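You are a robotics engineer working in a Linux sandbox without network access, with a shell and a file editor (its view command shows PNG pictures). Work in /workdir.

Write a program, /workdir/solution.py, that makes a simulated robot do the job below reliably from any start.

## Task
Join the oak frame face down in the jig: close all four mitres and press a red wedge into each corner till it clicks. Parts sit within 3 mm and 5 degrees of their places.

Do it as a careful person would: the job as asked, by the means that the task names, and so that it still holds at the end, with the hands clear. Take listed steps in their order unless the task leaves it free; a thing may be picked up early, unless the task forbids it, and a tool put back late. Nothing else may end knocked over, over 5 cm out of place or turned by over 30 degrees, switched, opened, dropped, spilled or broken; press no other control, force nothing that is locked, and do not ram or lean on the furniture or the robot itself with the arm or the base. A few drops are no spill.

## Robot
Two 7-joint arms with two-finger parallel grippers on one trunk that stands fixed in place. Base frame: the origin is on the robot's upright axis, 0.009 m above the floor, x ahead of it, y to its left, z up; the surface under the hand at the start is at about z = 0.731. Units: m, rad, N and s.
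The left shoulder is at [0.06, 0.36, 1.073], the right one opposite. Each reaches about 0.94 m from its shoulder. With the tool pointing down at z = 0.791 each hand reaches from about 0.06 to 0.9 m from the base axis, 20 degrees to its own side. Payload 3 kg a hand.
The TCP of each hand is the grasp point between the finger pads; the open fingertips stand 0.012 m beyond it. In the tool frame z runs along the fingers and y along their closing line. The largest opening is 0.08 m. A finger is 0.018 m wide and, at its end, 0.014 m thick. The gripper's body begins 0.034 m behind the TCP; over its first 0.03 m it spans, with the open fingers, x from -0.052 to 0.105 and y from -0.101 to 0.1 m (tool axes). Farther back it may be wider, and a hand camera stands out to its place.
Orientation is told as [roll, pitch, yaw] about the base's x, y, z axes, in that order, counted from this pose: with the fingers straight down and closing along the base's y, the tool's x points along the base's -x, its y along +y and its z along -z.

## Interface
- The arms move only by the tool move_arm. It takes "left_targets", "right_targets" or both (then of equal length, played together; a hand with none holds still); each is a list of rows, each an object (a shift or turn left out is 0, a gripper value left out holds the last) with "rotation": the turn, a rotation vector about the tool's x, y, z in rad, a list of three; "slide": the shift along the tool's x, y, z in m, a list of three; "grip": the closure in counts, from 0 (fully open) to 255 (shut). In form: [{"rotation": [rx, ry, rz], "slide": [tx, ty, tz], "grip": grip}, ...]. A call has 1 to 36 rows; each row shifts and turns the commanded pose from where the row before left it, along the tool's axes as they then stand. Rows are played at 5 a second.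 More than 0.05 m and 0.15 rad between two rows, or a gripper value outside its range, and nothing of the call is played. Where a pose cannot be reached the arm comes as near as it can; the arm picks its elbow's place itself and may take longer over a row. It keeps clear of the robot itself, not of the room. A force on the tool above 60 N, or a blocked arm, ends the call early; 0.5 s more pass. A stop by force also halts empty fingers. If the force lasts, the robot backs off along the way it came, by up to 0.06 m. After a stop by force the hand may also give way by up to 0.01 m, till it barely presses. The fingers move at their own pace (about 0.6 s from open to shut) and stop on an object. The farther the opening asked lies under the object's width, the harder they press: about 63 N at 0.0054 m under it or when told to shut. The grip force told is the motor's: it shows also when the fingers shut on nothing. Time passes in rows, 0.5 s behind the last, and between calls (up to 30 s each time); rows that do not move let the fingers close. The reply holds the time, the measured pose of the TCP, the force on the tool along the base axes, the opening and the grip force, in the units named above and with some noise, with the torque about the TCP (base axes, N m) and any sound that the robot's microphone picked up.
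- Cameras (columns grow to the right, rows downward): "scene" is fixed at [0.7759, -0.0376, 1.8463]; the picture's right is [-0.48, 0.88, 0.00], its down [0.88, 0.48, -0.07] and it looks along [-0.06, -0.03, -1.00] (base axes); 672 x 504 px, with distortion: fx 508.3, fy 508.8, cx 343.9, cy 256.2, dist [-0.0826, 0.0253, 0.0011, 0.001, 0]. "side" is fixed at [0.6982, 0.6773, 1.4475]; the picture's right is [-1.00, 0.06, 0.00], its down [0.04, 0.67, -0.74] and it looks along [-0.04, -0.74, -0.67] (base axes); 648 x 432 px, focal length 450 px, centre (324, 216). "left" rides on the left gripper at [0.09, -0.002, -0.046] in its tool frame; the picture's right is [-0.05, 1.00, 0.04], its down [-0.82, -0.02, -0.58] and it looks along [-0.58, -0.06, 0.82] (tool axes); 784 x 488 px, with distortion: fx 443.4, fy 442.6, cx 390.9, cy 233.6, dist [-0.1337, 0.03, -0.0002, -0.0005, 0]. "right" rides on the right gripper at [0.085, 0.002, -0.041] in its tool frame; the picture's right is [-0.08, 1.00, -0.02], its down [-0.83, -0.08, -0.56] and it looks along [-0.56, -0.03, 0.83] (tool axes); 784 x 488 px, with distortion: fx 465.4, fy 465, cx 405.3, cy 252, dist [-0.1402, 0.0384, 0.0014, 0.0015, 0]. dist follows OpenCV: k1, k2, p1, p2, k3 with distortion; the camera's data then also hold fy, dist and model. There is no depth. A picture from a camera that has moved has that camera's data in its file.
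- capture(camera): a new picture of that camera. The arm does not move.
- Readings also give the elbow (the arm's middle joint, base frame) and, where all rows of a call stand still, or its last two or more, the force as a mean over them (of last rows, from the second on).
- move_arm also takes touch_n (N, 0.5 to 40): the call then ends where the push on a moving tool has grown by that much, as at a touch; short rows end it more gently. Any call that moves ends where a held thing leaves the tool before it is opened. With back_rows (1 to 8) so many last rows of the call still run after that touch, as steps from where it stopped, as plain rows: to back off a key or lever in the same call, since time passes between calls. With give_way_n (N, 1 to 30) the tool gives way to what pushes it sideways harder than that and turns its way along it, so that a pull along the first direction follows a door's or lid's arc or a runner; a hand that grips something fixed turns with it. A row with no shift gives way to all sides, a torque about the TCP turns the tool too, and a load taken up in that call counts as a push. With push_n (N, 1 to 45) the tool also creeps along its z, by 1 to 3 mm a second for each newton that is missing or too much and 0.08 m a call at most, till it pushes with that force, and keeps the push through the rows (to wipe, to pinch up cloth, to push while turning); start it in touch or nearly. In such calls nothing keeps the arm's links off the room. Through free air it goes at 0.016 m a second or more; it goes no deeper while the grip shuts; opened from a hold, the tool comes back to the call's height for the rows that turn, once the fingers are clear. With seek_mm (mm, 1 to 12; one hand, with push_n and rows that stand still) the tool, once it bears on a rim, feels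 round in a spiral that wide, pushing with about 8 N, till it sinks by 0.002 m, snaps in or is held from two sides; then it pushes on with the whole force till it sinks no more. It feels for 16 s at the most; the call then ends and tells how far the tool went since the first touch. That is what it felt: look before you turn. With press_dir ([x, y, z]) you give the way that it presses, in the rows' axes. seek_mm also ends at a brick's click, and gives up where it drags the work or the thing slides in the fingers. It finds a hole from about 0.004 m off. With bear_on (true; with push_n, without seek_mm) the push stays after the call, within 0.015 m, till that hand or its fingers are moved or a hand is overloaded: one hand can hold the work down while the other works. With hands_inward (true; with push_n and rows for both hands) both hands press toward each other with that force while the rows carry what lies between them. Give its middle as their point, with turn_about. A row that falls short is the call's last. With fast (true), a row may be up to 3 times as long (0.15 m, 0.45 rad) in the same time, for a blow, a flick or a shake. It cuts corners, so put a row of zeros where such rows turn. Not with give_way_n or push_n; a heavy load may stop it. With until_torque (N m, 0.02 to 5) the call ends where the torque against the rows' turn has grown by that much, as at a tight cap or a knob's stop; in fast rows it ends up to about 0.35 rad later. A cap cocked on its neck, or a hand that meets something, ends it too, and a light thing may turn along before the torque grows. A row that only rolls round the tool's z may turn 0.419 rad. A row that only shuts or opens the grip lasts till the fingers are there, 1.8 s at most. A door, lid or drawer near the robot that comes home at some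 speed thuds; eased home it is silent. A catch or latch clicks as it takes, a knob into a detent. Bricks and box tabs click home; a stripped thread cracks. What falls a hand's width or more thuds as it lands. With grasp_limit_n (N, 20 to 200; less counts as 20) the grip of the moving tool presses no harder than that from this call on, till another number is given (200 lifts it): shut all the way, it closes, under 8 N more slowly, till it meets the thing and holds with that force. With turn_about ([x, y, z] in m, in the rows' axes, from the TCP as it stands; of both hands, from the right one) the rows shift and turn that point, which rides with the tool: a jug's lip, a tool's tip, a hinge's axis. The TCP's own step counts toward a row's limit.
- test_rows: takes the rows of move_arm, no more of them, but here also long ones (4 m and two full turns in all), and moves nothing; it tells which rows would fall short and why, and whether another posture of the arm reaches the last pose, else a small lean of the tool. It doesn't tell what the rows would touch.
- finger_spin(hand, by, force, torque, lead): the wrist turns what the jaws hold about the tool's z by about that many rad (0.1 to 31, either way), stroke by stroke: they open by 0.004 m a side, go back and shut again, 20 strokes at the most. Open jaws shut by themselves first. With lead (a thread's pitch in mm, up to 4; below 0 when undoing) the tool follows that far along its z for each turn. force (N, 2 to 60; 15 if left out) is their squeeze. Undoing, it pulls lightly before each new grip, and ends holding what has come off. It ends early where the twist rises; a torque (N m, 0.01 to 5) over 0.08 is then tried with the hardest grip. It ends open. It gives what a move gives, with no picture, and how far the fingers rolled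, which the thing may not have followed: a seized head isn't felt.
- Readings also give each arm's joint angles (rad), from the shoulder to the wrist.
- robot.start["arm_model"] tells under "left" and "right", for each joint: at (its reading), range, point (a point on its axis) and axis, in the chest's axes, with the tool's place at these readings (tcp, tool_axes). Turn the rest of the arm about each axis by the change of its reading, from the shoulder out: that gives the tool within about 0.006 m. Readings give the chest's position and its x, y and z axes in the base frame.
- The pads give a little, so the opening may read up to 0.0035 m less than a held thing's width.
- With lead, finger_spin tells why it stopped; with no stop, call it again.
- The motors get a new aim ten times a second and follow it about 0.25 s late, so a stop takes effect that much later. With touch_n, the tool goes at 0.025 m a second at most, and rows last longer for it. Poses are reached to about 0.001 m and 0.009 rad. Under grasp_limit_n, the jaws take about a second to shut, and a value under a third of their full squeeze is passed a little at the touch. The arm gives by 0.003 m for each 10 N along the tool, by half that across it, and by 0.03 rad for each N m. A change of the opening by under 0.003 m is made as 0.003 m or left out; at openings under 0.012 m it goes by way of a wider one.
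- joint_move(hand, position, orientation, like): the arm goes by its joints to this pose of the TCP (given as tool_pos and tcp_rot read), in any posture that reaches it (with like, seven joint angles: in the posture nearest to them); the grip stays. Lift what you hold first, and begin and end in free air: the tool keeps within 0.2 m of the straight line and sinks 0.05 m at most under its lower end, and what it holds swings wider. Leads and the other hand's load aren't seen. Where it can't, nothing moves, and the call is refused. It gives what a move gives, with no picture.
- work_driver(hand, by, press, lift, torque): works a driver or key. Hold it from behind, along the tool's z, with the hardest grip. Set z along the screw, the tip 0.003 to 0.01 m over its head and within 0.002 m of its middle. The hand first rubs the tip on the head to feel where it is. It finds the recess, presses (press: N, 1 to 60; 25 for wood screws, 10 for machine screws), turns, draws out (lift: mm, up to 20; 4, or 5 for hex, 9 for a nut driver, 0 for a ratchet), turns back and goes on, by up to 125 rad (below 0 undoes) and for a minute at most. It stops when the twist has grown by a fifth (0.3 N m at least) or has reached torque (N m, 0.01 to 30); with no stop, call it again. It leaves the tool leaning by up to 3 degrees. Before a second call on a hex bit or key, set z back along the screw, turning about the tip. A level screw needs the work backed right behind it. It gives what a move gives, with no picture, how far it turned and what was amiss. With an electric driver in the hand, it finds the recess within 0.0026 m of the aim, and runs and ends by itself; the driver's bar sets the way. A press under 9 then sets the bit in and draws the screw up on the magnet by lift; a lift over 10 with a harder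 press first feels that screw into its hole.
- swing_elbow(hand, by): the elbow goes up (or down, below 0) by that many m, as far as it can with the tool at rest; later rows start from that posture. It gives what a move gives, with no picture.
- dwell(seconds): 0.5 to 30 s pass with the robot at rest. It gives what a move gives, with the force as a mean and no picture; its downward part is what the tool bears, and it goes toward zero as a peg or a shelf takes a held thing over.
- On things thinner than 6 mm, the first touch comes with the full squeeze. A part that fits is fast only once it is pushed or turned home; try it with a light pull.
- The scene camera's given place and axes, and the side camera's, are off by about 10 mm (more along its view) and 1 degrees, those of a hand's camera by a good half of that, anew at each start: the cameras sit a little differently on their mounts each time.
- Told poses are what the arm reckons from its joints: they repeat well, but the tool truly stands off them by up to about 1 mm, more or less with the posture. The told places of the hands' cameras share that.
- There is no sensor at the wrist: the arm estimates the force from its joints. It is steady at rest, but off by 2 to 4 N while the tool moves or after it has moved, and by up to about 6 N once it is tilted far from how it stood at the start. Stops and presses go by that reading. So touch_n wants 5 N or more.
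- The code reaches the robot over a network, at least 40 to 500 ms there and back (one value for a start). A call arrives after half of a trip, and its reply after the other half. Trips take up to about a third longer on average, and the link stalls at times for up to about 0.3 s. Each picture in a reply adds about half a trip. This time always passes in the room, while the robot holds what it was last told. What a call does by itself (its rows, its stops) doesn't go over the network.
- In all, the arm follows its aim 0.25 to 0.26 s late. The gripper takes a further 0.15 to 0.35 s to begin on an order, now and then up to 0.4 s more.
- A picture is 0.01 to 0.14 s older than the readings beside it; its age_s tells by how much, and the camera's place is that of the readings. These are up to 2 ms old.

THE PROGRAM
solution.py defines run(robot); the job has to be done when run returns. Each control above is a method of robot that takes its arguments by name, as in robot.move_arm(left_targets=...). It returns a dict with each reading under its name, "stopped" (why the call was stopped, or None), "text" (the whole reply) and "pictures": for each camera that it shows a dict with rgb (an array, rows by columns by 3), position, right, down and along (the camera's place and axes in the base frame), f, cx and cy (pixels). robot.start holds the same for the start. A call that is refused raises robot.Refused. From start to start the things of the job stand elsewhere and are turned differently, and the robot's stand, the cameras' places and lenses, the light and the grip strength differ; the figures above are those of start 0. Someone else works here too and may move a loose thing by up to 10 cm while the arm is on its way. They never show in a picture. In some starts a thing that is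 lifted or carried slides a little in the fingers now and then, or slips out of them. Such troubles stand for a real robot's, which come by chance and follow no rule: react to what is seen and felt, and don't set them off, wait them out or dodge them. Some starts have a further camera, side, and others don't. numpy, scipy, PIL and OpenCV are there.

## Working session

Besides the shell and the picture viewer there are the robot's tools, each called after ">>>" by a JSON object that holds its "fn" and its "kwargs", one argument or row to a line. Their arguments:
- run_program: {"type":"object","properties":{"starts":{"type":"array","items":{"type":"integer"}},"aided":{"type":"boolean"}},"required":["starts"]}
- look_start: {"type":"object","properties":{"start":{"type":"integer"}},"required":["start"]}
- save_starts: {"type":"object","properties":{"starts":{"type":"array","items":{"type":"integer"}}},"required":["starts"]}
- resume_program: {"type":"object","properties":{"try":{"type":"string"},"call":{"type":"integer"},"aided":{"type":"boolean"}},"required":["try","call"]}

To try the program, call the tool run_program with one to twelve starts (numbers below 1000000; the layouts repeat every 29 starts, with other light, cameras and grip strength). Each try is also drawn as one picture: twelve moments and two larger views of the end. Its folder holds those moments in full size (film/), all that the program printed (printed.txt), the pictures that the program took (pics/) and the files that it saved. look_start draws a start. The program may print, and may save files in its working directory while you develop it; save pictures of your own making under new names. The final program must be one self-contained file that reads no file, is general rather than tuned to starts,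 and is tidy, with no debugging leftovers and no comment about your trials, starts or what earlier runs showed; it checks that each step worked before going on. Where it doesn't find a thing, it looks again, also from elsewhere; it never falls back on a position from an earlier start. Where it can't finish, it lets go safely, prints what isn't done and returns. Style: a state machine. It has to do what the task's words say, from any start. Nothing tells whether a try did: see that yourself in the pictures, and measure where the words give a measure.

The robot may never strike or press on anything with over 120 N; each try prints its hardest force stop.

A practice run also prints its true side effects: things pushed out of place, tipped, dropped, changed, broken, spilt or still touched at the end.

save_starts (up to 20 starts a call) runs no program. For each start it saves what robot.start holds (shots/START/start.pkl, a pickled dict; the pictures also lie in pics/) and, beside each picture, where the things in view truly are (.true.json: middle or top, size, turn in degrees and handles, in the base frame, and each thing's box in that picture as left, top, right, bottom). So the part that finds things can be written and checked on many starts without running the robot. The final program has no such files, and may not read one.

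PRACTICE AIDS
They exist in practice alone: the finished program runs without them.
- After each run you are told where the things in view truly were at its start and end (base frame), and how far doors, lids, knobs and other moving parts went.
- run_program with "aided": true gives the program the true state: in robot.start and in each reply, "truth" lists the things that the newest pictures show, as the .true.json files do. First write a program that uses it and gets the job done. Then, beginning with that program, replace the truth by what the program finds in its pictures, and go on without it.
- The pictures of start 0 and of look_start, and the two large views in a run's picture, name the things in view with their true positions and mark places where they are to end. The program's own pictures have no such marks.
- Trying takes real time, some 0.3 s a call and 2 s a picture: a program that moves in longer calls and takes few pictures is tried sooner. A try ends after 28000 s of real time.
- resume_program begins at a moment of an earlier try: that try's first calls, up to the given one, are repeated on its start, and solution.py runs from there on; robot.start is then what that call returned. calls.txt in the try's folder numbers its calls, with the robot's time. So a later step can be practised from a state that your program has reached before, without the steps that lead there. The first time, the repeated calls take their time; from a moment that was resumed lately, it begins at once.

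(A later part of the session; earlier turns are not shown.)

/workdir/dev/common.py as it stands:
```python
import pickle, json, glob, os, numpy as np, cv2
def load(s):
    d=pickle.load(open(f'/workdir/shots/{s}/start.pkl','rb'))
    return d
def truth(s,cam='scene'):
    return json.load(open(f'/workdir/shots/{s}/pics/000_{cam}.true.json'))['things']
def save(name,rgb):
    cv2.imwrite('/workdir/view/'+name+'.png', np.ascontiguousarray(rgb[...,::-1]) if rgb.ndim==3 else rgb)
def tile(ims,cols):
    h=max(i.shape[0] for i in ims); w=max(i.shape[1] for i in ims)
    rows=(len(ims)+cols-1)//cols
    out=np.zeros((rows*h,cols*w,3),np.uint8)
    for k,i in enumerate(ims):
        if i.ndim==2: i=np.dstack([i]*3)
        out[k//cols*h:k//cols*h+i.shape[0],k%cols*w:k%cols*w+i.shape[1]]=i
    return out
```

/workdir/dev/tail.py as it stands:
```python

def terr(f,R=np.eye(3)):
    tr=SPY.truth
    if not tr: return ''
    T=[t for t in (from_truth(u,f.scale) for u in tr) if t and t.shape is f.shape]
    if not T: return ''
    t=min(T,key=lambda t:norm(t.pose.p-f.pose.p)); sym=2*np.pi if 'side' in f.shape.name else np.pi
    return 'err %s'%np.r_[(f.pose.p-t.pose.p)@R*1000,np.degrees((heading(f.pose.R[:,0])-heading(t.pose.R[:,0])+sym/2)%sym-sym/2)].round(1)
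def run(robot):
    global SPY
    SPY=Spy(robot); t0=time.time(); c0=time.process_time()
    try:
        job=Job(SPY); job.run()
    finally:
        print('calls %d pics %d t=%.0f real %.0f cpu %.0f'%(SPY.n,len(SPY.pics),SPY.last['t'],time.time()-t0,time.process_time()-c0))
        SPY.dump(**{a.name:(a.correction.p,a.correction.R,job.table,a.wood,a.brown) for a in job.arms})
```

```bash
cd /workdir && cmp solution.py bak/solution_049.py && echo same && wc -l solution.py src/* && cat dev/mk.sh && cat dev/ed.py && grep -n "FAINT_RED\|CLEAR_RED\|least\b\|redness" src/*.py
```

```text
same
  1884 solution.py
   208 src/10_geometry.py
   184 src/20_view.py
   180 src/30_arm.py
    80 src/40_calibrate.py
   230 src/45_find.py
   410 src/50_plan.py
   623 src/60_job.py
  3799 total
#!/bin/bash
# mk.sh dev | final
cd /workdir
if [ "$1" = final ]; then cat src/*.py | grep -v '# DEV$' > solution.py; else cat src/*.py dev/head.py dev/tail.py > solution.py; fi
python -m py_compile solution.py && wc -l solution.py
def sub(f,a,b,n=1):
    f='/workdir/src/'+f+'.py'; s=open(f).read(); assert s.count(a)>=1,(f,a); open(f,'w').write(s.replace(a,b,n))
def between(f,a,z,b):
    f='/workdir/src/'+f+'.py'; s=open(f).read(); i=s.index(a); j=s.index(z,i+1); open(f,'w').write(s[:i]+b+s[j:])
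src/20_view.py:11:def redness(colour):
src/40_calibrate.py:46:    """From views of the table and the jig: the least warmth of wood, and how brown the table is."""
src/45_find.py:3:FAINT_RED, CLEAR_RED = 0.55, 0.8  # oak in deep shade may pass for the first
src/45_find.py:89:def oak_bars(view, height, known, least):
src/45_find.py:90:    """Poses along the oak-like bars in a view that are at least so clear, apart from known things."""
src/45_find.py:103:        if scores.max() < least:
src/45_find.py:170:def red_blobs(view, height, least=FAINT_RED):
src/45_find.py:171:    """The outlines, in pixels, of patches at least so red and of a wedge's size at that height; the reddest first."""
src/45_find.py:172:    red = cv2.GaussianBlur(redness(view.rgb), (0, 0), 0.7) * view.open
src/45_find.py:181:        if peak > least and 70 < area < 1100 and view.shows(outline[:, 0]).all():
src/45_find.py:190:def is_red(wedge, views, least=FAINT_RED):
src/45_find.py:194:               for view in views for blob in red_blobs(view, halves[0, 2], least))
src/50_plan.py:259:        least, plan = np.inf, None
src/50_plan.py:260:        for cost, arm, grip, width, before in itertools.takewhile(lambda hold: hold.cost < least, holds):
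src/50_plan.py:263:            for extra, goal in goals if cost < least else ():
src/50_plan.py:265:                after = self.play(part, goal, grip, width) if total < least else 0
src/50_plan.py:266:                if after and (total := total + 7 * MM / after - 1.4) < least:
src/50_plan.py:268:                    least, plan = total, Carry(arm, part, grip, width, gaps, goal, total)
src/60_job.py:194:        for bar in oak_bars(view, self.table + 0.018, bench.others(bench.jig), least=0.5 - 0.09 * self.searches):
src/60_job.py:199:        for blob in red_blobs(view, self.table + 0.015, least=0.7 - 0.06 * self.searches):
src/60_job.py:254:        if self.mouth.support < 0.45 or is_red(self.mouth, views, CLEAR_RED):
```

```bash
cd /workdir && cat dev/red2.py; echo ------; cat dev/z1.py; echo ------; cat dev/endcheck.py; ls; ls dev | head -100
```

```text
from data import *
from multiprocessing import Pool
KS=(0,.25,.4,.55)
def blobs(view,height,k):
    c=np.log(view.rgb+8); r=c[...,0]-c[...,1:].max(-1)-k*np.maximum(c[...,1]-c[...,2],0)
    red = cv2.GaussianBlur(r, (0, 0), 0.7) * view.open
    span = np.ones((int(0.035 * view.focal[0] / max(view.pose.p[2] - height, 0.05)),) * 2)
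    labels, _ = ndimage.label((red > 0.42) & (cv2.morphologyEx(red, cv2.MORPH_TOPHAT, span) > 0.3))
    for label in np.flatnonzero(np.bincount(labels.ravel()) > 40)[1:]:
        peak = np.percentile(red[labels == label], 90)
        patch = (labels == label) & (red > 0.6 * peak)
        outline = max(cv2.findContours(patch.astype(np.uint8), cv2.RETR_EXTERNAL, cv2.CHAIN_APPROX_NONE)[0], key=len)
        area = cv2.contourArea(view.hit(outline[:, 0], height)[:, :2].astype(np.float32) / MM)
        if 70 < area < 1100 and view.shows(outline[:, 0]).all(): yield middle_of(outline[:,0]),peak,area
def one(f):
    cv2.setNumThreads(1)
    run=f.split('/')[-2]; out=[]
    for n,v in enumerate(runviews(run)):
        if not v.arm or not v.truth or n<18 or n>130: continue
        T=[t for t in v.truth if 'wedge' in t['name']]
        for k in KS:
          for m,peak,area in blobs(v,v.arm.table+.025,k):
            d=[norm(v.project(np.array(t['centre']))-m)*norm(v.pose.p-t['centre'])/450 for t in T]
            true=bool(d) and min(d)<.01; deep=true and T[np.argmin(d)]['centre'][2]>v.arm.table+.025
            out.append((k,true+deep*1,peak,area,int(run[:3]),int(run.split('start')[1]),n,np.argmin(d) if true else -1,norm(v.hit(m,v.arm.table)-v.pose.p)))
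    return out
if __name__=='__main__':
    F=sorted(glob.glob('/workdir/runs/02[58]*/log.txt')+glob.glob('/workdir/runs/03[126]*/log.txt')); print(len(F))
    with Pool(2) as p: R=np.array(sum(p.map(one,F,1),[]))
    np.save('red2.npy',R); R=R[R[:,-1]<.5]
    for k in KS:
        print('k',k)
        for c,name in enumerate(('false','loose','in pocket')):
            S=R[(R[:,0]==k)&(R[:,1]==c)]
            print('  ',name,len(S),[int((S[:,2]>t).sum()) for t in(.5,.55,.6,.7,.8)],np.percentile(S[:,2],[0,1,5,50,100]).round(2) if len(S) else '')
------
import sys; sys.path.insert(0,'/workdir')
from common import *
import solution as S
R='/workdir/runs/051_start3126'
C=[l.split() for l in open(R+'/calls.txt')]; caps=[int(c[0]) for c in C if c[3]=='capture']
F=[f for f in sorted(glob.glob(R+'/pics/*.png'),key=lambda f:int(os.path.basename(f).split('_')[0])) if '/000_' not in f]
def pic(f):
    d=json.load(open(f[:-4]+'.json')); d['rgb']=np.ascontiguousarray(cv2.imread(f)[...,::-1]); return d
ims=[]
for c in (533,536,552):
    v=S.View(pic(F[caps.index(c)])); im=v.picture.copy()
    for b in S.red_blobs(v,.765): cv2.polylines(im,[b.astype(np.int32)],True,(0,255,255),2)
    col=v.rgb+8; r=S.redness(v.rgb); y=np.maximum(np.log(col[...,1]/col[...,2]),0)
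    g=lambda x: np.dstack([np.clip(x*170,0,255).astype(np.uint8)]*3)
    print(c,len(S.red_blobs(v,.765)),np.percentile(r,(50,90,97,99,99.9)).round(2))
    ims+=[cv2.resize(i,None,fx=.6,fy=.6,interpolation=cv2.INTER_AREA) for i in (im,g(r),g(r-.5*y))]
save('p',tile(ims,3))
------
import numpy as np, sys
def check(s, v):
    v=np.array(v,float).reshape(-1,4); j=v[0]; a=np.radians(j[3])
    # refine the jig's turn (told in whole degrees) within its rounding
    best=None
    for da in np.radians(np.linspace(-.5,.5,11)):
        c,si=np.cos(a+da),np.sin(a+da); q=(v[1:,:2]-j[:2])@np.array([[c,-si],[si,c]])*1000
        nom=np.array([(0,67),(92,0),(0,67),(92,0)]+[(95,70)]*4)*np.sign(q)
        k=(q*nom).sum()/(nom*nom).sum(); e=np.linalg.norm(q-k*nom,axis=1)
        if best is None or e.max()<best[0]: best=(e.max(),k)
    ang=abs((v[1:,3]-j[3]+45)%90-45).max()
    print(s,'scale %.3f max xy off %.1f mm, max turn off %d deg'%(best[1],best[0],ang),'side z',np.round((v[1:5,2]-j[2])*1000),'wedge above side',np.round((v[5:,2]-v[1:5,2].mean())*1000,1))
D={
3000:[.752,-.185,.762,-174,.76,-.256,.774,6,.85,-.174,.774,96,.745,-.114,.774,-174,.655,-.195,.774,-84,.861,-.248,.779,6,.644,-.121,.779,6,.659,-.27,.779,96,.845,-.1,.779,96],
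3001:[.588,-.063,.762,-76,.52,-.079,.775,-76,.61,-.155,.775,14,.655,-.046,.775,104,.565,.03,.775,-166,.681,-.14,.779,-166,.634,.05,.779,-76,.541,-.175,.779,-76,.494,.015,.779,-167],
3002:[.633,-.181,.752,-85,.564,-.187,.765,-85,.624,-.087,.765,-174,.701,-.174,.765,96,.642,-.274,.765,6,.552,-.09,.769,6,.695,-.077,.769,-84,.571,-.284,.769,-84,.714,-.271,.769,6],
3003:[.571,-.202,.744,13,.555,-.131,.757,-167,.667,-.179,.757,103,.588,-.272,.757,13,.475,-.224,.757,-77,.688,-.252,.762,14,.489,-.298,.762,103,.455,-.152,.762,13,.653,-.105,.762,103],
3004:[.631,-.041,.761,-164,.65,-.108,.774,16,.722,-.014,.774,106,.611,.026,.774,-164,.539,-.067,.774,-74,.705,.057,.779,-74,.557,-.138,.779,-73,.746,-.083,.779,-163,.516,.002,.779,-164],
3005:[.677,-.177,.75,-82,.739,-.168,.761,98,.688,-.263,.761,8,.614,-.185,.761,-82,.665,-.091,.761,-172,.73,-.079,.765,98,.754,-.257,.765,8,.6,-.097,.765,8,.624,-.274,.765,96],
3006:[.707,-.041,.749,-93,.636,-.038,.762,-93,.703,-.139,.762,-3,.779,-.044,.762,87,.712,.058,.762,177,.637,.064,.767,-3,.778,-.146,.767,178,.628,-.139,.767,88,.787,.058,.767,-93],
3007:[.711,-.118,.757,-16,.693,-.18,.768,-16,.626,-.093,.768,-106,.73,-.055,.768,164,.797,-.142,.768,74,.781,-.208,.773,163,.818,-.078,.773,74,.642,-.027,.773,-17,.605,-.157,.773,73],
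3008:[.673,-.059,.747,12,.659,.004,.759,-168,.586,-.078,.759,-78,.686,-.123,.759,12,.759,-.041,.759,102,.569,-.013,.763,12,.748,.026,.763,-78,.598,-.145,.763,102,.776,-.106,.763,-168],
3009:[.626,-.211,.744,-104,.56,-.194,.757,-104,.649,-.119,.757,166,.694,-.227,.757,76,.604,-.303,.757,-14,.58,-.098,.761,166,.673,-.323,.761,167,.72,-.133,.761,-104,.533,-.288,.761,-104],
3010:[.644,-.173,.744,-24,.619,-.231,.755,-24,.565,-.139,.755,-114,.669,-.116,.755,156,.723,-.208,.755,66,.699,-.269,.759,156,.537,-.197,.759,66,.589,-.078,.759,-24,.752,-.149,.759,-114],
3011:[.624,-.202,.752,-167,.639,-.265,.764,13,.712,-.182,.764,103,.61,-.138,.764,-167,.537,-.222,.764,-77,.7,-.115,.768,-77,.52,-.156,.768,-167,.73,-.248,.768,-167,.55,-.288,.768,104],
}
if __name__=='__main__':
    for s,v in D.items(): check(s,v)
__pycache__
bak
dev
pics
runs
shots
solution.py
src
start0
view
base.py
browns.pkl
c10.py
c11.py
c12.py
c13.pkl
c13.py
c14.py
c4.py
c9.py
cal0.pkl
cal1.pkl
cal1.py
calib.pkl
common.py
d1.py
d2.py
d2_normal.txt
d3.py
d4.py
d5.py
d6.py
d7.pkl
d7.py
d8.py
d9.py
data.py
drops.pkl
drops_true.pkl
e40.py
e41.py
e42.py
e43.py
e44.py
e45.py
e46.py
e_col.py
e_w1.py
ed.py
endcheck.py
endcheck2.py
f1.py
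fp.py
g1.py
g10.py
g11.py
g12.py
g13.py
g14.py
g15.py
g16.py
g17.py
g2.py
g3.py
g4.py
g5.py
g6.py
g6_drops.pkl
g6_extra.pkl
g6_normal.pkl
g7.py
g8.py
g9.py
head.py
k1.py
lg.sh
lib.py
meas.py
mem_tail.py
mk.sh
mounts.pkl
normal.pkl
pics.py
q1.py
q2.py
q3.py
q4.py
r1.py
red2.npy
red2.py
s1.py
s2.py
same.py
st.py
surv
t1.py
t2.py
tail.py
vis0.py
w1.py
w2.py
w3.py
x1.py
x2.py
x3.py
x4.py
x_head.py
y1.py
y10.py
y11.npy
```

```bash
cd /workdir && sed -n 1,40p src/20_view.py && sed -n 1,12p src/45_find.py && sed -n 160,230p src/45_find.py
```

```text
# ---------------------------------------------------------------- pictures

def warmth(colour):
    return np.log((colour[..., 0] + 8) / (colour[..., 2] + 8))


def brownness(colour):
    return warmth(colour) + np.log((colour[..., 0] + 8) / (colour[..., 1] + 8))


def redness(colour):
    return np.log((colour[..., 0] + 8) / (colour[..., 1:].max(-1) + 8))


class View:
    """A picture with its lens and the camera's pose: as told, and as corrected."""

    def __init__(self, picture, arm=None):
        self.arm, self.picture = arm, np.asarray(picture["rgb"])
        self.size = np.array(self.picture.shape[1::-1])
        axes = np.column_stack([picture[key] for key in ("right", "down", "along")])
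        self.told = Pose(picture["position"], turn(rotvec(axes)))
        self.pose = self.told @ arm.correction if arm else self.told
        self.focal = np.array([picture["f"], picture.get("fy", picture["f"])])
        self.centre = np.array([picture["cx"], picture["cy"]])
        self.dist = np.array(picture.get("dist", np.zeros(5)), float)
        self.open = np.ones(self.picture.shape[:2], np.uint8)

    @property
    @lru_cache(3)
    def rgb(self):
        return self.picture.astype(np.float32)

    @property
    @lru_cache(3)
    def brown(self):
        return brownness(cv2.blur(self.rgb, (5, 5)))

    def within(self, frame):
        """The same view, told in the axes of a frame."""
# ---------------------------------------------------------------- finding things

FAINT_RED, CLEAR_RED = 0.55, 0.8  # oak in deep shade may pass for the first


def edge_maps(view, points, pool):
    """For eight edge directions, how clear an edge lies near each point of a lattice, thinned by pool."""
    colour, seen = view.from_above(points)
    smooth = cv2.GaussianBlur(colour, (0, 0), 0.8)
    down, across = np.gradient(smooth, axis=(0, 1)) / (cv2.blur(colour, (11, 11)) + 25)
    slopes = [norm(across * np.cos(a) - down * np.sin(a)) for a in np.arange(8, dtype=np.float32) * np.pi / 8]
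    steps = (np.maximum(slopes[k] - 0.7 * slopes[k - 4], 0) ** 2 * seen for k in range(8))
    trials = sorted((trial for trial in trials if trial.support > 0.27), key=evidence)[-8:]
    trials += [fit(trial, views, spread(2, 5, 4, 1.5)) for trial in trials]
    side = max((trial for trial in trials if trial.foot > table - 8 * MM and is_oak(trial)), key=evidence, default=None)
    if side is None or evidence(side) < 0:
        return None
    levelled = side.pose.moved(0, np.cross(side.pose.R @ nearest_axis(side.pose.R[2]), Z))
    level = fit(side.at(levelled), views, spread(1, 2, 0.01, 0.5), search=False)
    return side if side.support > level.support + 0.06 else level


def red_blobs(view, height, least=FAINT_RED):
    """The outlines, in pixels, of patches at least so red and of a wedge's size at that height; the reddest first."""
    red = cv2.GaussianBlur(redness(view.rgb), (0, 0), 0.7) * view.open
    span = np.ones((int(0.035 * view.focal[0] / max(view.pose.p[2] - height, 0.05)),) * 2)
    labels, _ = ndimage.label((red > 0.42) & (cv2.morphologyEx(red, cv2.MORPH_TOPHAT, span) > 0.3))
    blobs = {}
    for label in np.flatnonzero(np.bincount(labels.ravel()) > 8)[1:]:
        peak = np.percentile(red[labels == label], 90)
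        patch = (labels == label) & (red > 0.6 * peak)
        outline = max(cv2.findContours(patch.astype(np.uint8), cv2.RETR_EXTERNAL, cv2.CHAIN_APPROX_NONE)[0], key=len)
        area = cv2.contourArea(view.hit(outline[:, 0], height)[:, :2].astype(np.float32) / MM)
        if peak > least and 70 < area < 1100 and view.shows(outline[:, 0]).all():
            blobs[peak] = outline[:, 0].astype(float)
    return [blobs[peak] for peak in sorted(blobs, reverse=True)]


def middle_of(outline):
    return np.array(cv2.minAreaRect(outline.astype(np.float32))[0])


def is_red(wedge, views, least=FAINT_RED):
    """Whether a view shows both halves of a wedge as one red patch."""
    halves = wedge.place(np.outer((0.5, -0.5), X) * WEDGE.half) + Z * wedge.half[2]
    return any(all(cv2.pointPolygonTest(np.float32(blob), tuple(pixel), False) > 0 for pixel in view.project(halves))
               for view in views for blob in red_blobs(view, halves[0, 2], least))


def wedges_in(side):
    """The wedges that stick in the open mitres of a side."""
    poses = [Pose([end * (side.half[0] - 15 * MM * side.scale), -3 * MM * side.scale, 3.7 * MM * side.scale],
                  turn(Z * end * np.pi / 4)) for end in (1, -1)]
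    wedges = [replace(side, shape=WEDGE, pose=side.pose @ pose) for pose in poses]
    return [wedge for wedge in wedges if is_red(wedge, side.views)]


def find_wedge(views, spot, scale):
    """The wedge nearest to a spot, however it lies, from its silhouettes in two close views; or None."""
    blobs = [min(red_blobs(view, spot[2]), key=lambda blob: norm(middle_of(blob) - view.project(spot)), default=None)
             for view in views]
    if any(blob is None for blob in blobs):
        return None
    middle = least_squares(lambda p: np.ravel([view.project(p) - middle_of(blob) for view, blob in zip(views, blobs)]),
                           spot, x_scale=MM).x
    ways = turn(np.outer(np.arange(12) * np.pi / 12, Z))[:, 0, :2].T

    def fits(trials, count, tilt):
        corners = middle + scale * WEDGE.corners @ trials.transpose(0, 2, 1)
        misfit = sum(norm(np.ptp(view.project(corners) @ ways, axis=1) - np.ptp(blob @ ways, axis=0))
                     for view, blob in zip(views, blobs))
        return [fit(Thing(WEDGE, Pose(middle, R @ turn(X * roll)), scale), views, spread(0.5, 1.5, tilt, 3))
                for R in trials[np.argsort(misfit)[:count]] for roll in (0, np.pi / 2)]

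    yaws = turn(np.outer(np.radians(np.arange(0, 180, 6)), Z))
    flat = best(fits(yaws, 2, 0.01) + fits(yaws @ turn(Y * np.pi / 2), 2, 0.01))
    tilted = best(fits(Rotation.random(4000, random_state=0).as_matrix(), 12, 6))
    log("wedge", flat.support, tilted.support)  # DEV
    leaning = abs(tilted.pose.R[2]).max() < np.cos(0.15) and tilted.support > flat.support + 0.05
    wedge = tilted if leaning else flat
    return wedge if wedge.support > 0.42 else None
```

```bash
cd /workdir && sed -n 1,330p src/60_job.py
```

```text
# ---------------------------------------------------------------- the job

ROUGH_TABLE = 0.74
HEADROOM = 0.062
HOVER = 0.055
MOST_SETBACKS, MOST_SEARCHES, MOST_PRESSES, MOST_STEPS = 20, 4, 3, 80
CALIBRATION_VIEWS = [(-2.3, 0, 0.2), (-1.6, 0.3, 0.3), (-0.8, 0.6, 0.28), (-0.8, 0, 0.19), (0, 0.3, 0.34),
                     (0.8, 0.6, 0.19), (0.8, 0, 0.28), (1.6, 0.4, 0.3), (2.3, 0, 0.2)]  # roll, tilt, distance
PRESSES = (15, 24, 31, 37, 42, 47, 52, 56, 59)
LOOKOUTS = [(0.04, 0.28), (0.18, 0.32), (-0.14, 0.32), (-0.16, 0.05), (0.16, 0.05), (0.04, 0.45)]  # from the jig


class Job:
    """The state machine. A state is a method that does one step, checks it and returns the next state."""

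    def __init__(self, robot):
        self.robot = robot
        self.arms = [Arm(robot, "left"), Arm(robot, "right")]
        self.table = ROUGH_TABLE
        self.bench = self.rough_jig = self.focus = None
        self.place = self.mouth = self.carry = self.push = None
        self.holding = False
        self.setbacks = self.searches = self.steps = 0

    def run(self):
        state = self.find_jig
        while state:
            log("==", state.__name__)  # DEV
            try:
                state = state()
            except (Setback, self.robot.Refused, ValueError, IndexError, cv2.error) as trouble:
                print(f"{state.__name__}: {trouble}")
                log("!!", trouble if isinstance(trouble, Setback) else __import__("traceback").format_exc())  # DEV
                self.setbacks += 1
                state = None if state == self.leave else self.recover if self.setbacks < MOST_SETBACKS else self.leave
        undone = self.undone()
        print("Not done: " + "; ".join(undone) if undone else "The frame is joined and all four wedges are home.")

    def undone(self):
        if not self.bench:
            return ["the jig was not found, so nothing was joined"]
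        return [f"the {place.shape.name} at {place.middle[:2]} mm in the jig"
                for place in self.bench.seats + self.bench.pockets if not place.home]

    # ---- moving and looking

    def go(self, arm, goal):
        """Bring a hand to a pose or above it, with the other arm out of the way."""
        for other in self.arms:
            if other is not arm:
                self.cross(other, other.rest)
        self.cross(arm, goal)

    def cross(self, arm, goal):
        """Travel just high enough for the hand and its load to clear what lies on the table."""
        points = hand_points(OPEN, 0)
        if self.holding and arm is self.carry.arm:
            points = np.vstack([points, self.carry.part.at(self.carry.grip.inverse()).corners])
        lowest = min((points @ pose.R[2]).min() for pose in [arm.aim, *arm.path(goal, 0.05, 0.2)])
        level = self.table + HEADROOM - lowest
        if arm.aim.p[2] < level - 2 * MM and not arm.move(arm.aim.moved(Z * (level - arm.aim.p[2]))):
            raise arm.halt()
        arm.travel(goal.moved(Z * max(0, level - goal.p[2])))

    def look_at(self, target, distance, base=0.0, along=None, prefer=None):
        """Pictures of a target from above: one, or two from places a base apart. They are taken from farther off,
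        or by the hand that is not preferred, only where that is needed. None if no hand gets there."""
        def awkwardness(choice):
            arm, far, pose = choice
            camera = pose.R @ arm.mount.R
            askew = 0 if along is None else 1 - abs(camera[:, 0] @ along)
            roll = abs(arm.posture(pose)[2] - arm.posture(arm.aim)[2])
            effort = 2 * np.arccos(-camera[2, 2]) + 2 * askew + 0.15 * roll + norm(pose.p - arm.aim.p)
            return prefer not in (None, arm), far, effort

        choices = [(arm, far, arm.viewpoint(target, distance + far, yaw, tilt)) for arm in self.arms
                   for far in (0, 0.08) for yaw in np.arange(16) * np.pi / 8 for tilt in (-0.1, 0.2, 0.5, 0.8)]
        for arm, _, pose in sorted(choices, key=awkwardness):
            step = pose.R @ arm.mount.R @ [0.45, 0.22, 0] * base
            poses = [pose.moved(step), pose.moved(-step)] if base else [pose]
            if all(arm.slack(pose) > 0.012 and pose.p[2] > self.table + HEADROOM + TIP for pose in poses):
                return [self.look_from(arm, pose) for pose in poses]
        return []

    def look_from(self, arm, pose):
        self.go(arm, pose)
        view = arm.look()
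        if self.bench:
            self.bench.ground.add(view)
        return view

    def lower(self, arm, *poses):
        """Come down through poses, the last part of the way by touch. Gives how far above the last one it ended."""
        if not arm.move(Pose([*poses[0].p[:2], poses[-1].p[2] + 0.026], poses[0].R)):
            raise arm.halt()
        arm.move(*poses, step=2.5 * MM, touch_n=8)
        log("   lowered", (arm.tool.p - poses[-1].p) * 1000, np.degrees(rotvec(arm.tool.R @ poses[-1].R.T)))  # DEV
        return arm.tool.p[2] - poses[-1].p[2]

    def take_hold(self, carry, tool):
        """Shut the fingers on a part, for which they were to be at a tool pose."""
        arm, closing = carry.arm, carry.grip.R[:, 1]
        shortfall = carry.grip.R @ (tool.local(arm.tool.p) * (X + Z))
        carry.grip = carry.grip.moved(shortfall, np.cross(closing, nearest_axis(closing)))
        arm.grip(0)
        if not -4.5 * MM < arm.gap - carry.width < 1.5 * MM:
            arm.grip(max(carry.gaps[0], arm.gap + 5 * MM))
            arm.move(arm.aim @ Pose(-Z * 0.03), step=0.01)
            raise Setback(f"the fingers missed the {carry.part.shape.name}")
        self.carry, self.holding = carry, True

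    def ease_out(self):
        arm = self.carry.arm
        arm.move(arm.aim.moved(Z * 0.024), step=2.5 * MM, touch_n=15)

    def let_go(self):
        arm = self.carry.arm
        arm.grip(self.carry.gaps[1])
        self.holding = False
        arm.move(arm.aim.moved(Z * 0.03), step=0.01)

    def point_at(self, part, *points):
        """Bring shut fingertips above the first of some points on a part. Gives the arm and its pose for each."""
        touch = self.bench.plan_touch(part, *points)
        if not touch:
            raise Setback(f"no hand can press on the {part.shape.name}")
        arm, poses = touch
        if arm.aim.differs(poses[0], 0.06, 0.2):
            self.go(arm, poses[0])
        arm.move(poses[0].moved(Z * 0.022), gap=0, rest=2)
        return arm, *poses

    def press(self, part, point, forces):
        """Press on a part with one force after another, easing off any pull to the side. True if it clicked."""
        arm, pose = self.point_at(part, point)
        clicks, idle = arm.clicks, arm.force
        arm.move(pose.moved(-Z * 0.012), step=2 * MM, touch_n=8)
        for force in forces:
            deeper = arm.aim.moved((arm.force - idle - Z * force) * GIVE)
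            if arm.clicks > clicks or not arm.move(deeper, step=1.5 * MM, rest=2):
                break
            log("   press", force, (arm.tool.p - pose.p) * 1000, arm.force - idle, arm.clicks - clicks)  # DEV
        arm.move(arm.tool, pose.moved(Z * 0.03), step=0.008)
        return arm.clicks > clicks

    def stands_proud(self, pocket):
        """Feel, lightly, whether the wedge in a pocket rests on its catch, a little above the wood beside it."""
        bench = self.bench
        mouth = pocket.pose(bench.jig).p
        wall = min((seat.part.place(RABBET_WALL) for seat in bench.next_to(pocket)), key=bench.distance)
        arm, on_wood, on_wedge = self.point_at(pocket.part, mouth + unit(wall - mouth) * 0.032, mouth)
        clicks = arm.clicks
        arm.move(on_wood.moved(-Z * 0.012), step=2 * MM, touch_n=8)
        arm.move(arm.tool.moved(-Z * 2 * MM), rest=2)
        wood = arm.tool.p[2]
        arm.move(on_wood.moved(Z * 0.016), on_wedge.moved(Z * 0.016), step=0.01, rest=1)
        arm.move(Pose([*on_wedge.p[:2], wood - 1.3 * MM], on_wedge.R), step=1.5 * MM, rest=2, touch_n=10)
        height = arm.tool.p[2] - wood
        log("   proud %.1f wood %.1f" % (height * 1000, (wood - on_wood.p[2]) * 1000))  # DEV
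        arm.move(on_wedge.moved(Z * 0.03), step=0.01)
        pocket.home = arm.clicks > clicks
        return height > 0.5 * MM

    def nudge(self, arm, start, end):
        """Push with the shut fingertips from one pose to another, stopping at anything that resists."""
        self.go(arm, start)
        arm.grip(0)
        if self.lower(arm, start) < 2 * MM:
            arm.move(end, step=2.5 * MM, touch_n=9)
            log("   nudged", (arm.tool.p - end.p) * 1000, (end.p - start.p) * 1000)  # DEV
        back = arm.aim.moved(unit(start.p - end.p) * 3 * MM)
        arm.move(back, back.moved(Z * 0.04), step=0.01)

    # ---- measuring

    def seek_wedge(self, spot):
        """Look from close by for a wedge at a spot."""
        views = self.look_at(spot, 0.17, 0.08)
        if views and (wedge := find_wedge(views, spot, self.bench.jig.scale)):
            self.bench.adopt(wedge)

    def seek_side(self, bar):
        """Look from close by for a side along a bar, and for wedges that stick in it."""
        views = self.look_at(bar.p, 0.27, 0.1, bar.R[:, 0])
        side = views and find_side(views, bar, self.table, self.bench.jig.scale)
        log("   seek", side and (desc(side), evidence(side)))  # DEV
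        if side and np.mean([view.shows(view.project(side.edges)) for view in views]) > 0.7:
            for part in (side, *wedges_in(side)):
                self.bench.adopt(part)

    def scan(self, view):
        """Follow up whatever in a view may be a missing part; after fruitless searches, fainter signs too."""
        bench = self.bench
        for bar in oak_bars(view, self.table + 0.018, bench.others(bench.jig), least=0.5 - 0.09 * self.searches):
            if bench.missing(LONG, SHORT):
                side = find_side([view], bar, self.table, bench.jig.scale)
                log("   bar %.2f" % bar.score, bar.p * 1000, side and (desc(side), evidence(side)))  # DEV
                self.seek_side(side.pose if side else bar)
        for blob in red_blobs(view, self.table + 0.015, least=0.7 - 0.06 * self.searches):
            ray = view.hit(middle_of(blob), self.table + np.linspace(0, 0.05, 12)[:, None])
            if bench.missing(WEDGE) and all(norm(ray - wedge.pose.p).min() > 0.01 for wedge in bench.wedges()):
                self.seek_wedge(ray[4])

    def measure_jig(self, prefer=None):
        """Fit the jig anew and see which of its seats have a side in them, apart from those that a wedge locks."""
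        bench = self.bench
        views = self.look_at(bench.jig.pose.p, 0.32, 0.13, bench.jig.pose.R[:, 0], prefer)
        if not views:
            raise Setback("no hand can look at the jig")
        doubt, others = spread(2, 2, 0.05, 1), bench.others(bench.jig)
        jig = fit(bench.jig, views, doubt, others)
        log("   jig", desc(jig), terr(jig))  # DEV
        if jig.support < 0.58 and (found := find_jig(views, self.table, MM)):
            jig = best([jig, fit(bench.jig.at(found.pose), views, doubt, others)])
            log("   jig", desc(jig), terr(jig), "refound")  # DEV
        if jig.support < 0.35:
            self.rough_jig = None
            raise Setback("the jig is not where it was")
        shift = norm(jig.pose.p - bench.jig.pose.p)
        bench.move_jig(jig)
        if shift > 0.025:
            raise Setback("the jig has been moved")
        for seat in itertools.filterfalse(bench.locked, bench.seats):
            self.measure_seat(seat)
        for wedge in list(filter(bench.pocket_of, bench.loose)):
            bench.loose.remove(wedge)
            bench.adopt(wedge)

    def measure_seat(self, seat):
        """See in the jig's latest views whether a side is home in a seat, or nearly so."""
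        bench, views = self.bench, self.bench.jig.views
        due = Thing(seat.shape, seat.pose(bench.jig), bench.jig.scale)
        side = fit(due, views, spread(0.7, 0.3, 0.01, 0.4), bench.others(seat.part), search=False)
        askew = fit(due, views, spread(2, 4, 1.5, 1), bench.others(seat.part))
        gain = askew.support - side.support  # DEV
        side = askew if askew.support > side.support + 0.14 else side
        there, offsets = is_oak(side), side.corners - due.corners
        if there:  # DEV
            log("   seat", desc(side.at(due.pose.inverse() @ side.pose)), norm(offsets).max() * 1000, gain)  # DEV
        seat.home = there and norm(offsets).max() < 1.8 * MM
        near = there and norm(offsets).max() < 0.012 and (offsets @ due.pose.R[:, 1]).min() > -3 * MM
        seat.part = due if seat.home else side if near and seat.tries < 2 else None
        if seat.part:
            bench.loose = [part for part in bench.loose if not overlap(part, side)]
        for pocket in () if seat.part else bench.next_to(seat):
            pocket.part = None

    def measure_pocket(self, arm):
        """Fit the mouth of the pocket that is to be filled, from close by, and see that it is empty."""
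        due = Thing(POCKET, self.place.pose(self.bench.jig), self.bench.jig.scale)
        views = self.look_at(due.pose.p, 0.16, 0.08, prefer=arm)
        self.mouth = fit(due, views, spread(0.8, 0.5, 0.01, 0.5)) if views else due
        log("   pocket", desc(self.mouth.at(due.pose.inverse() @ self.mouth.pose)))  # DEV
        if self.mouth.support < 0.45 or is_red(self.mouth, views, CLEAR_RED):
            self.seek_wedge(due.pose.p)
            raise Setback("the pocket is covered or not where it should be")

    def update_grip(self, view):
        """See whether the load has slid in the fingers, and allow for it."""
        carry = self.carry
        held, view = carry.part.at(carry.grip.inverse()), view.within(carry.arm.tool)
        seen = fit(held, [view], spread(3, 2, 3, 0.3) * [1, 0.1, 1, 0.1, 1, 1, 0])
        slid = held.at(held.pose.moved((seen.pose.p - held.pose.p) * (X + Z), rotvec(seen.pose.R @ held.pose.R.T) * Y))
        log("   held %.2f" % seen.support, (seen.pose.p - held.pose.p) * 1000, np.degrees(rotvec(seen.pose.R @ held.pose.R.T)), terr(held.at(carry.arm.tool @ held.pose), carry.arm.tool.R))  # DEV
        if seen.support > 0.3 and norm(slid.corners - held.corners).max() > 1.2 * MM:
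            carry.grip = slid.pose.inverse()
            log("   SLID")  # DEV

    # ---- states

    def find_jig(self):
        """Find the jig roughly: with the fixed cameras, else with those on the hands."""
        for arm in self.arms:
            self.cross(arm, arm.rest)
        fixed = (View(self.robot.capture(camera=name)["pictures"][name])
                 for name in ("scene", "side") if name in self.robot.start["pictures"])
        moving = (view for x, y in itertools.product((0.7, 0.55), (0, 0.2, -0.2))
                  for view in self.look_at(np.array([x, y, self.table]), 0.42, along=Y))
        for view in itertools.chain(fixed, moving) if self.setbacks % 2 == 0 else moving:
            if jig := find_jig([view], self.table, 1.5 * MM):
                self.rough_jig, self.focus = jig.pose, jig.pose.p
                return self.fit_jig if self.bench else self.calibrate
        raise Setback("the jig is not in sight")

    def calibrate(self):
        """Settle how the cameras sit on the hands, and the table's height."""
        views, heights = [], []
        for arm in self.arms:
            middle = np.append(self.focus[:2] + (-0.15 - 0.02 * (self.setbacks % 3), 0.1 * arm.side), self.table)
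            yaw = heading(middle - arm.shoulder) - arm.side * np.pi / 4
            poses = [arm.viewpoint(middle, distance, yaw + roll, tilt) for roll, tilt, distance in CALIBRATION_VIEWS]
            own = [self.look_from(arm, pose) for pose in poses if arm.slack(pose) > 0]
            arm.wood, arm.brown = table_colour(own)
            arm.correction, height = calibrate(own, middle)
            views += own
            heights.append(height)
        self.table = np.mean(heights)
        self.bench = Bench(self.arms, Ground(self.table))
        for view in views:
            self.bench.ground.add(view)
        return self.fit_jig

    def fit_jig(self):
        """Measure the jig's place and size from close by."""
        views = self.look_at(np.append(self.rough_jig.p[:2], self.table), 0.35, 0.13, self.rough_jig.R[:, 0])
        jig = views and find_jig(views, self.table, MM)
        if not jig:
            self.rough_jig = None
            raise Setback("the jig is not where it seemed to be")
        log("   jig", desc(jig), terr(jig))  # DEV
        self.bench.move_jig(jig)
        return self.survey

    def survey(self):
        """Look over the table, starting where the last trouble was, till every part is accounted for."""
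        bench = self.bench
        drift = turn(Z * 2.4 * self.setbacks) @ X * 0.03
        around = [bench.jig.pose.p + drift + (x, y * side, 0) for x, y in LOOKOUTS for side in (-1, 1)]
        for target in [self.focus] * (self.steps > 0) + around:
            if bench.missing(LONG, SHORT, WEDGE):
                for view in self.look_at(np.append(target[:2], self.table + 7 * MM), 0.4, along=Y):
                    self.scan(view)
        return self.choose

    def choose(self):
        """Decide on the next step. The sides come first. A wedge that is upside down sinks past its catch and only
        comes out with a side that is still free, so pressing waits for all four and begins with the most doubtful."""
        bench = self.bench
        self.steps += 1
        if self.steps > MOST_STEPS:
```

```bash
cd /workdir && sed -n 330,630p src/60_job.py
```

```text
        if self.steps > MOST_STEPS:
            return self.leave
        for self.place in bench.seats:
            if self.place.part and not self.place.home:
                return self.settle_side
        seats = [seat for seat in bench.seats if not seat.part]
        if not seats and (state := self.choose_way_out()):
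            return state
        places = seats or [pocket for pocket in bench.pockets if not pocket.part]
        if places and self.searches < MOST_SEARCHES:
            if state := self.choose_part(places):
                self.searches = 0
                return state
            self.searches += 1
            bench.loose.clear()
            raise Setback(f"no {places[0].shape.name} is in sight and within reach")
        started = [pocket for pocket in bench.pockets if pocket.part and not pocket.home and not pocket.upside_down]
        if seats or not started:
            return self.check_frame
        self.place = min(started, key=lambda pocket: (pocket.on_catch, -pocket.tries, pocket.straight_in))
        return self.press_wedge if self.place.on_catch else self.feel_wedge

    def choose_way_out(self):
        """Plan to lift out a side that carries an upside-down wedge with it, and as few others as may be."""
        bench = self.bench
        for seat in sorted(bench.seats, key=lambda seat: sum(bool(pocket.part) for pocket in bench.next_to(seat))):
            pockets = [pocket for pocket in bench.next_to(seat) if pocket.part]
            if any(pocket.upside_down for pocket in pockets) and not bench.locked(seat):
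                if carry := bench.plan_aside(seat.part, seat):
                    change = carry.goal @ seat.part.pose.inverse()
                    bench.laid_wedges += [change @ pocket.part.pose for pocket in pockets]
                    bench.loose.append(seat.part)
                    seat.part, seat.home = None, False
                    self.carry, self.place = carry, None
                    return self.pick
        return None

    def choose_part(self, places):
        """Plan to fill one of the places, the farthest first and with the handiest part.
        Failing that, plan to bring a part into a better position."""
        def plans():
            yield from ((bench.plan_aside(part, places[0]), None) for part in awkward)
            for place, group in itertools.groupby(pairs, key=lambda pair: pair[1]):
                fits = filter(None, itertools.starmap(bench.plan_fit, group))
                yield min(fits, key=lambda carry: carry.cost, default=None), place
            yield from ((bench.plan_aside(*pair), None) for pair in pairs + on_jig)

        bench = self.bench
        places.sort(key=lambda place: -bench.distance(place.pose(bench.jig).p))
        parts = sorted(bench.loose,
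                       key=lambda part: (norm(part.pose.p - self.focus) > 0.03, bench.distance(part.pose.p)))
        pairs = [(part, place) for place in (places if any(seat.home for seat in bench.seats) else places[:1])
                 for part in parts if part.shape is place.shape and not bench.riders(part)]
        awkward = [rider for part in parts for rider in bench.riders(part)]
        awkward += [part for part in parts if part.shape is places[0].shape and not upright(part)]
        on_jig = [(part, places[0]) for part in bench.riders(bench.jig)]
        for self.carry, self.place in plans():
            if self.carry:
                return self.sight_place if self.place else self.pick
        for part in dict(pairs + on_jig):
            if not bench.can_lift(part) and (push := bench.plan_shove(part)):
                self.push = push
                bench.loose.remove(part)
                return self.shove
        return None

    def sight_place(self):
        """Measure the place with the hand that is to fill it, so that the hand's own errors cancel."""
        bench, carry, place = self.bench, self.carry, self.place
        before = place.pose(bench.jig)
        if carry.part.shape is WEDGE:
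            self.measure_pocket(carry.arm)
        elif bench.jig.views[0].arm is not carry.arm:
            self.measure_jig(carry.arm)
        if place.part or carry.part not in bench.loose or place.pose(bench.jig).differs(before, 5 * MM, 0.03):
            return self.choose
        carry.goal = before.inverse() @ carry.goal
        return self.pick

    def pick(self):
        """Measure a part once more from just above it, and take hold of it."""
        bench, carry = self.bench, self.carry
        arm, part = carry.arm, carry.part
        log("   plan", arm.name, desc(part), "grip", carry.grip.p * 1000, np.degrees(yaw_and_lean(carry.grip.R)[1]), np.array(carry.gaps) * 1000, desc(part.at(carry.goal)), "cost %.1f" % carry.cost)  # DEV
        bench.loose.remove(part)
        bench.tried_grips.append(part.pose @ carry.grip)
        self.focus = part.pose.p
        views = part.views
        if not views or views[0].arm is not arm:
            views = self.look_at(part.pose.p, 0.17 + part.half[0], 0.09, part.pose.R[:, 0], arm) or views
        self.go(arm, (part.pose @ carry.grip).moved(Z * HOVER))
        arm.grip(carry.gaps[0])
        view = arm.look()
        carry.part = part = fit(part, [*views, view], spread(1, 1.5, 0.1, 0.5, 0.3 * MM / part.half[0]), bench.others())
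        log("   hover %.2f" % fit(part, [view], spread(0.3, 0.3, 0.3, 0.3), bench.others(), search=False).support, desc(part), terr(part))  # DEV
        if fit(part, [view], spread(0.3, 0.3, 0.3, 0.3), bench.others(), search=False).support < 0.33:
            raise Setback(f"the {part.shape.name} is not where it was")
        tool = part.pose @ carry.grip
        if self.lower(arm, tool.moved(unit(Z - tool.R[:, 1] * tool.R[2, 1]) * 0.015), tool) > 1.5 * MM:
            raise Setback(f"the fingers met something beside the {part.shape.name}")
        self.take_hold(carry, tool)
        if carry.onward:
            return self.hand_over
        if self.place is None:
            return self.lay_aside
        return self.start_wedge if part.shape is WEDGE else self.lay_side

    def bring(self, pose):
        """Carry the load to above a pose and see how it lies in the fingers."""
        carry = self.carry
        self.go(carry.arm, (pose @ carry.grip).moved(Z * 0.045))
        self.focus = pose.p
        view = carry.arm.look()
        if carry.arm.gap < carry.width - 5 * MM:
            raise Setback(f"the {carry.part.shape.name} slipped from the fingers")
        if carry.part.shape is not WEDGE:
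            self.update_grip(view)
        else:  # DEV
            log("   heldw", terr(carry.part.at(carry.arm.tool @ carry.grip.inverse()), carry.arm.tool.R))  # DEV
        return view

    def lay_side(self):
        """Lower a side into its seat, a little outside of it while it passes its neighbours' mitres.
        Then let go, and push it against the jig's bars with the inner finger."""
        bench, carry, seat = self.bench, self.carry, self.place
        goal = seat.pose(bench.jig) @ carry.goal
        way = np.array([(0, -4, 17.5), (0, 0.4, 16), (0, 0.4, 7), (0, 0, 0)]) * MM * bench.jig.scale
        for shift in (0, 1, -1.5, 2):
            self.bring(goal)
            arm, tool = carry.arm, goal @ carry.grip
            if self.lower(arm, *(tool.moved(goal.R @ (offset + X * shift * MM)) for offset in way)) < 0.012:
                break
        else:
            raise Setback(f"the {seat.shape.name} does not go into its seat")
        arm.grip(min(carry.gaps[1], carry.width + 4 * MM + 0.016 * abs(goal.R[2, 1])))
        self.holding = False
        flat = seat.pose(bench.jig)
        pad = np.sort(flat.local(tool(box((-9 * MM, 9 * MM), (-arm.gap / 2, arm.gap / 2), [TIP])))[:, 1])[2]
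        outward = -flat.R[:, 1] * (pad - 11 * MM * bench.jig.scale + 0.5 * MM)
        arm.move(tool, tool.moved(outward), step=2.5 * MM, touch_n=8)
        log("   pushed", (arm.tool.p - tool.p) @ flat.R * 1000, pad * 1000 - 11 * bench.jig.scale + 0.5)  # DEV
        clear = Pose(arm.aim.p + flat.R @ [0, 2.5 * MM, 2 * MM], tool.R)
        arm.move(clear, clear.moved(Z * 0.043), step=0.008, gap=carry.gaps[1])
        seat.tries = 0
        self.measure_jig(arm)
        if not seat.part:
            raise Setback(f"the {seat.shape.name} does not lie true in its seat")
        return self.choose

    def settle_side(self):
        """Bring home a side that is nearly in its seat: press down its high end, or push it out against the bars."""
        bench, seat, side = self.bench, self.place, self.place.part
        flat = seat.pose(bench.jig)
        ends = side.place(RABBET_WALL - Y * 5 * MM + np.outer((-0.6, 0.6), X) * side.shape.half)
        high = ends[ends[:, 2].argmax()]
        self.focus = side.pose.p
        seat.tries += 1
        if flat.local(high)[2] > side.half[2] + 1.5 * MM:
            self.press(side, high, (15, 15))
        elif push := bench.plan_push(side, -flat.R[:, 1] * (abs(flat.local(side.pose.p)[1]) + 0.7 * MM)):
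            self.nudge(*push)
        self.measure_jig()
        return self.survey

    def start_wedge(self):
        """Set a wedge into the mouth of its pocket; if it lands on the rim, feel round for the mouth."""
        carry, arm, pocket = self.carry, self.carry.arm, self.place
        view = self.bring(self.mouth.pose @ carry.goal)
        mouth = fit(self.mouth, [*self.mouth.views, view], spread(0.5, 0.5, 0.01, 0.3), search=False)
        log("   mouth %.2f" % fit(mouth, [view], spread(0.3, 0.3, 0.1, 0.3), search=False).support, (mouth.pose.p - self.mouth.pose.p) * 1000)  # DEV
        if fit(mouth, [view], spread(0.3, 0.3, 0.1, 0.3), search=False).support < 0.2:
            raise Setback("the pocket is not where it was")
        tool = mouth.pose @ carry.goal @ carry.grip
        pocket.straight_in = self.lower(arm, tool) < 1.2 * MM
        if not pocket.straight_in:
            arm.move(rest=3, push_n=8, seek_mm=4, press_dir=(-tool.R[2]).tolist())
            log("   SEEK", (arm.tool.p - tool.p) * 1000)  # DEV
        if arm.tool.p[2] > tool.p[2] + 1.8 * MM:
            raise Setback("the wedge does not go into its pocket")
        self.let_go()
        pocket.part, pocket.tries, pocket.on_catch = carry.part.at(mouth.pose.moved(-Z * carry.part.half[2])), 0, False
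        if not pocket.straight_in:
            self.measure_jig(arm)
        return self.feel_wedge if pocket.part else self.survey

    def feel_wedge(self):
        """Check that a started wedge rests on its catch. One that lies deeper is pressed at once.
        If that was in vain, or if several presses were, it is taken to be upside down."""
        pocket = self.place
        self.focus = pocket.pose(self.bench.jig).p
        pocket.on_catch = pocket.tries < MOST_PRESSES and self.stands_proud(pocket)
        if pocket.on_catch or pocket.home:
            return self.choose
        if not pocket.tries:
            return self.press_wedge
        pocket.part = pocket.part.at(pocket.part.pose @ FLIP)
        self.bench.laid_wedges.append(pocket.part.pose)
        raise Setback("a wedge does not click and seems to be upside down")

    def press_wedge(self):
        """Press a started wedge down with the shut fingertips, harder each time, till it clicks."""
        pocket = self.place
        self.focus = pocket.pose(self.bench.jig).p
        pocket.home = self.press(pocket.part, self.focus, PRESSES if pocket.tries else PRESSES[:-2])
        pocket.tries, pocket.on_catch = pocket.tries + 1, False
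        if pocket.home:
            return self.choose
        self.measure_jig()
        if pocket.part and is_red(pocket.part, self.look_at(pocket.part.pose.p, 0.2, 0.08)):
            return self.feel_wedge
        pocket.part = None
        raise Setback("a wedge did not click and is not seen in its pocket")

    def hand_over(self):
        """Pass a side that lay on its edge or face up to the other hand, which takes it by its back."""
        carry, onward = self.carry, self.carry.onward
        giver, taker = carry.arm, onward.arm
        self.ease_out()
        self.bring(carry.goal)
        tool = giver.tool @ carry.grip.inverse() @ onward.grip
        near = tool @ Pose(-Z * 0.03)
        self.cross(taker, near.moved(Y * taker.side * 0.16))
        if not taker.move(near, gap=onward.gaps[0], rest=2) or giver.gap < carry.width - 5 * MM:
            raise Setback("the hands could not meet")
        taker.move(tool, step=2.5 * MM, touch_n=8)
        log("   met", tool.local(taker.tool.p) * 1000)  # DEV
        onward.part = onward.part.at(onward.goal)
        self.take_hold(onward, tool)
        giver.grip(carry.gaps[1])
        clear = giver.aim @ Pose(-Z * 0.04)
        giver.move(clear, clear.moved(Y * giver.side * 0.16))
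        return self.lay_aside

    def lay_aside(self):
        """Ease the load out from where it lies and put it down on the bare table, to be taken up anew."""
        carry = self.carry
        self.ease_out()
        self.bring(carry.goal)
        self.lower(carry.arm, carry.goal @ carry.grip)
        self.let_go()
        if carry.part.shape is WEDGE:
            self.bench.laid_wedges.append(carry.goal)
            self.seek_wedge(carry.goal.p)
        else:
            self.seek_side(carry.goal)
            self.measure_jig()
        return self.survey

    def shove(self):
        """Push a part that cannot be gripped into the open."""
        self.focus = self.push[-1].p
        self.nudge(*self.push)
        self.setbacks += 1
        return self.survey

    def check_frame(self):
        """A last look: four sides in their seats and a wedge in each corner."""
        bench = self.bench
        self.measure_jig()
        for pocket in bench.pockets:
            pocket.home = pocket.home and (is_red(pocket.part, bench.jig.views)
                                           or is_red(pocket.part, self.look_at(pocket.part.pose.p, 0.2, 0.08)))
        for seat in filter(bench.locked, bench.seats):
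            self.measure_seat(seat)
        return self.leave

    def recover(self):
        """Put back what is held, lift the hands, and take stock again."""
        if self.holding:
            carry, self.focus = self.carry, self.carry.arm.tool.p
            carry.arm.grip(0)
            if carry.arm.gap > 4 * MM:
                self.bring(carry.part.pose)
                self.lower(carry.arm, carry.part.pose @ carry.grip)
            carry.gaps = carry.gaps[::-1]
            self.let_go()
        if not (self.rough_jig and self.bench and self.bench.jig):
            return self.find_jig
        self.measure_jig()
        return self.survey

    def leave(self):
        """Set down what is still held and take both hands away."""
        if self.holding:
            arm = self.carry.arm
            arm.move(Pose([*arm.aim.p[:2], self.table + TIP], arm.aim.R), step=3 * MM, touch_n=8)
            self.let_go()
        for arm in sorted(self.arms, key=lambda arm: arm.aim.p[2]):
            self.cross(arm, arm.rest)
        return None


def run(robot):
    Job(robot).run()
```

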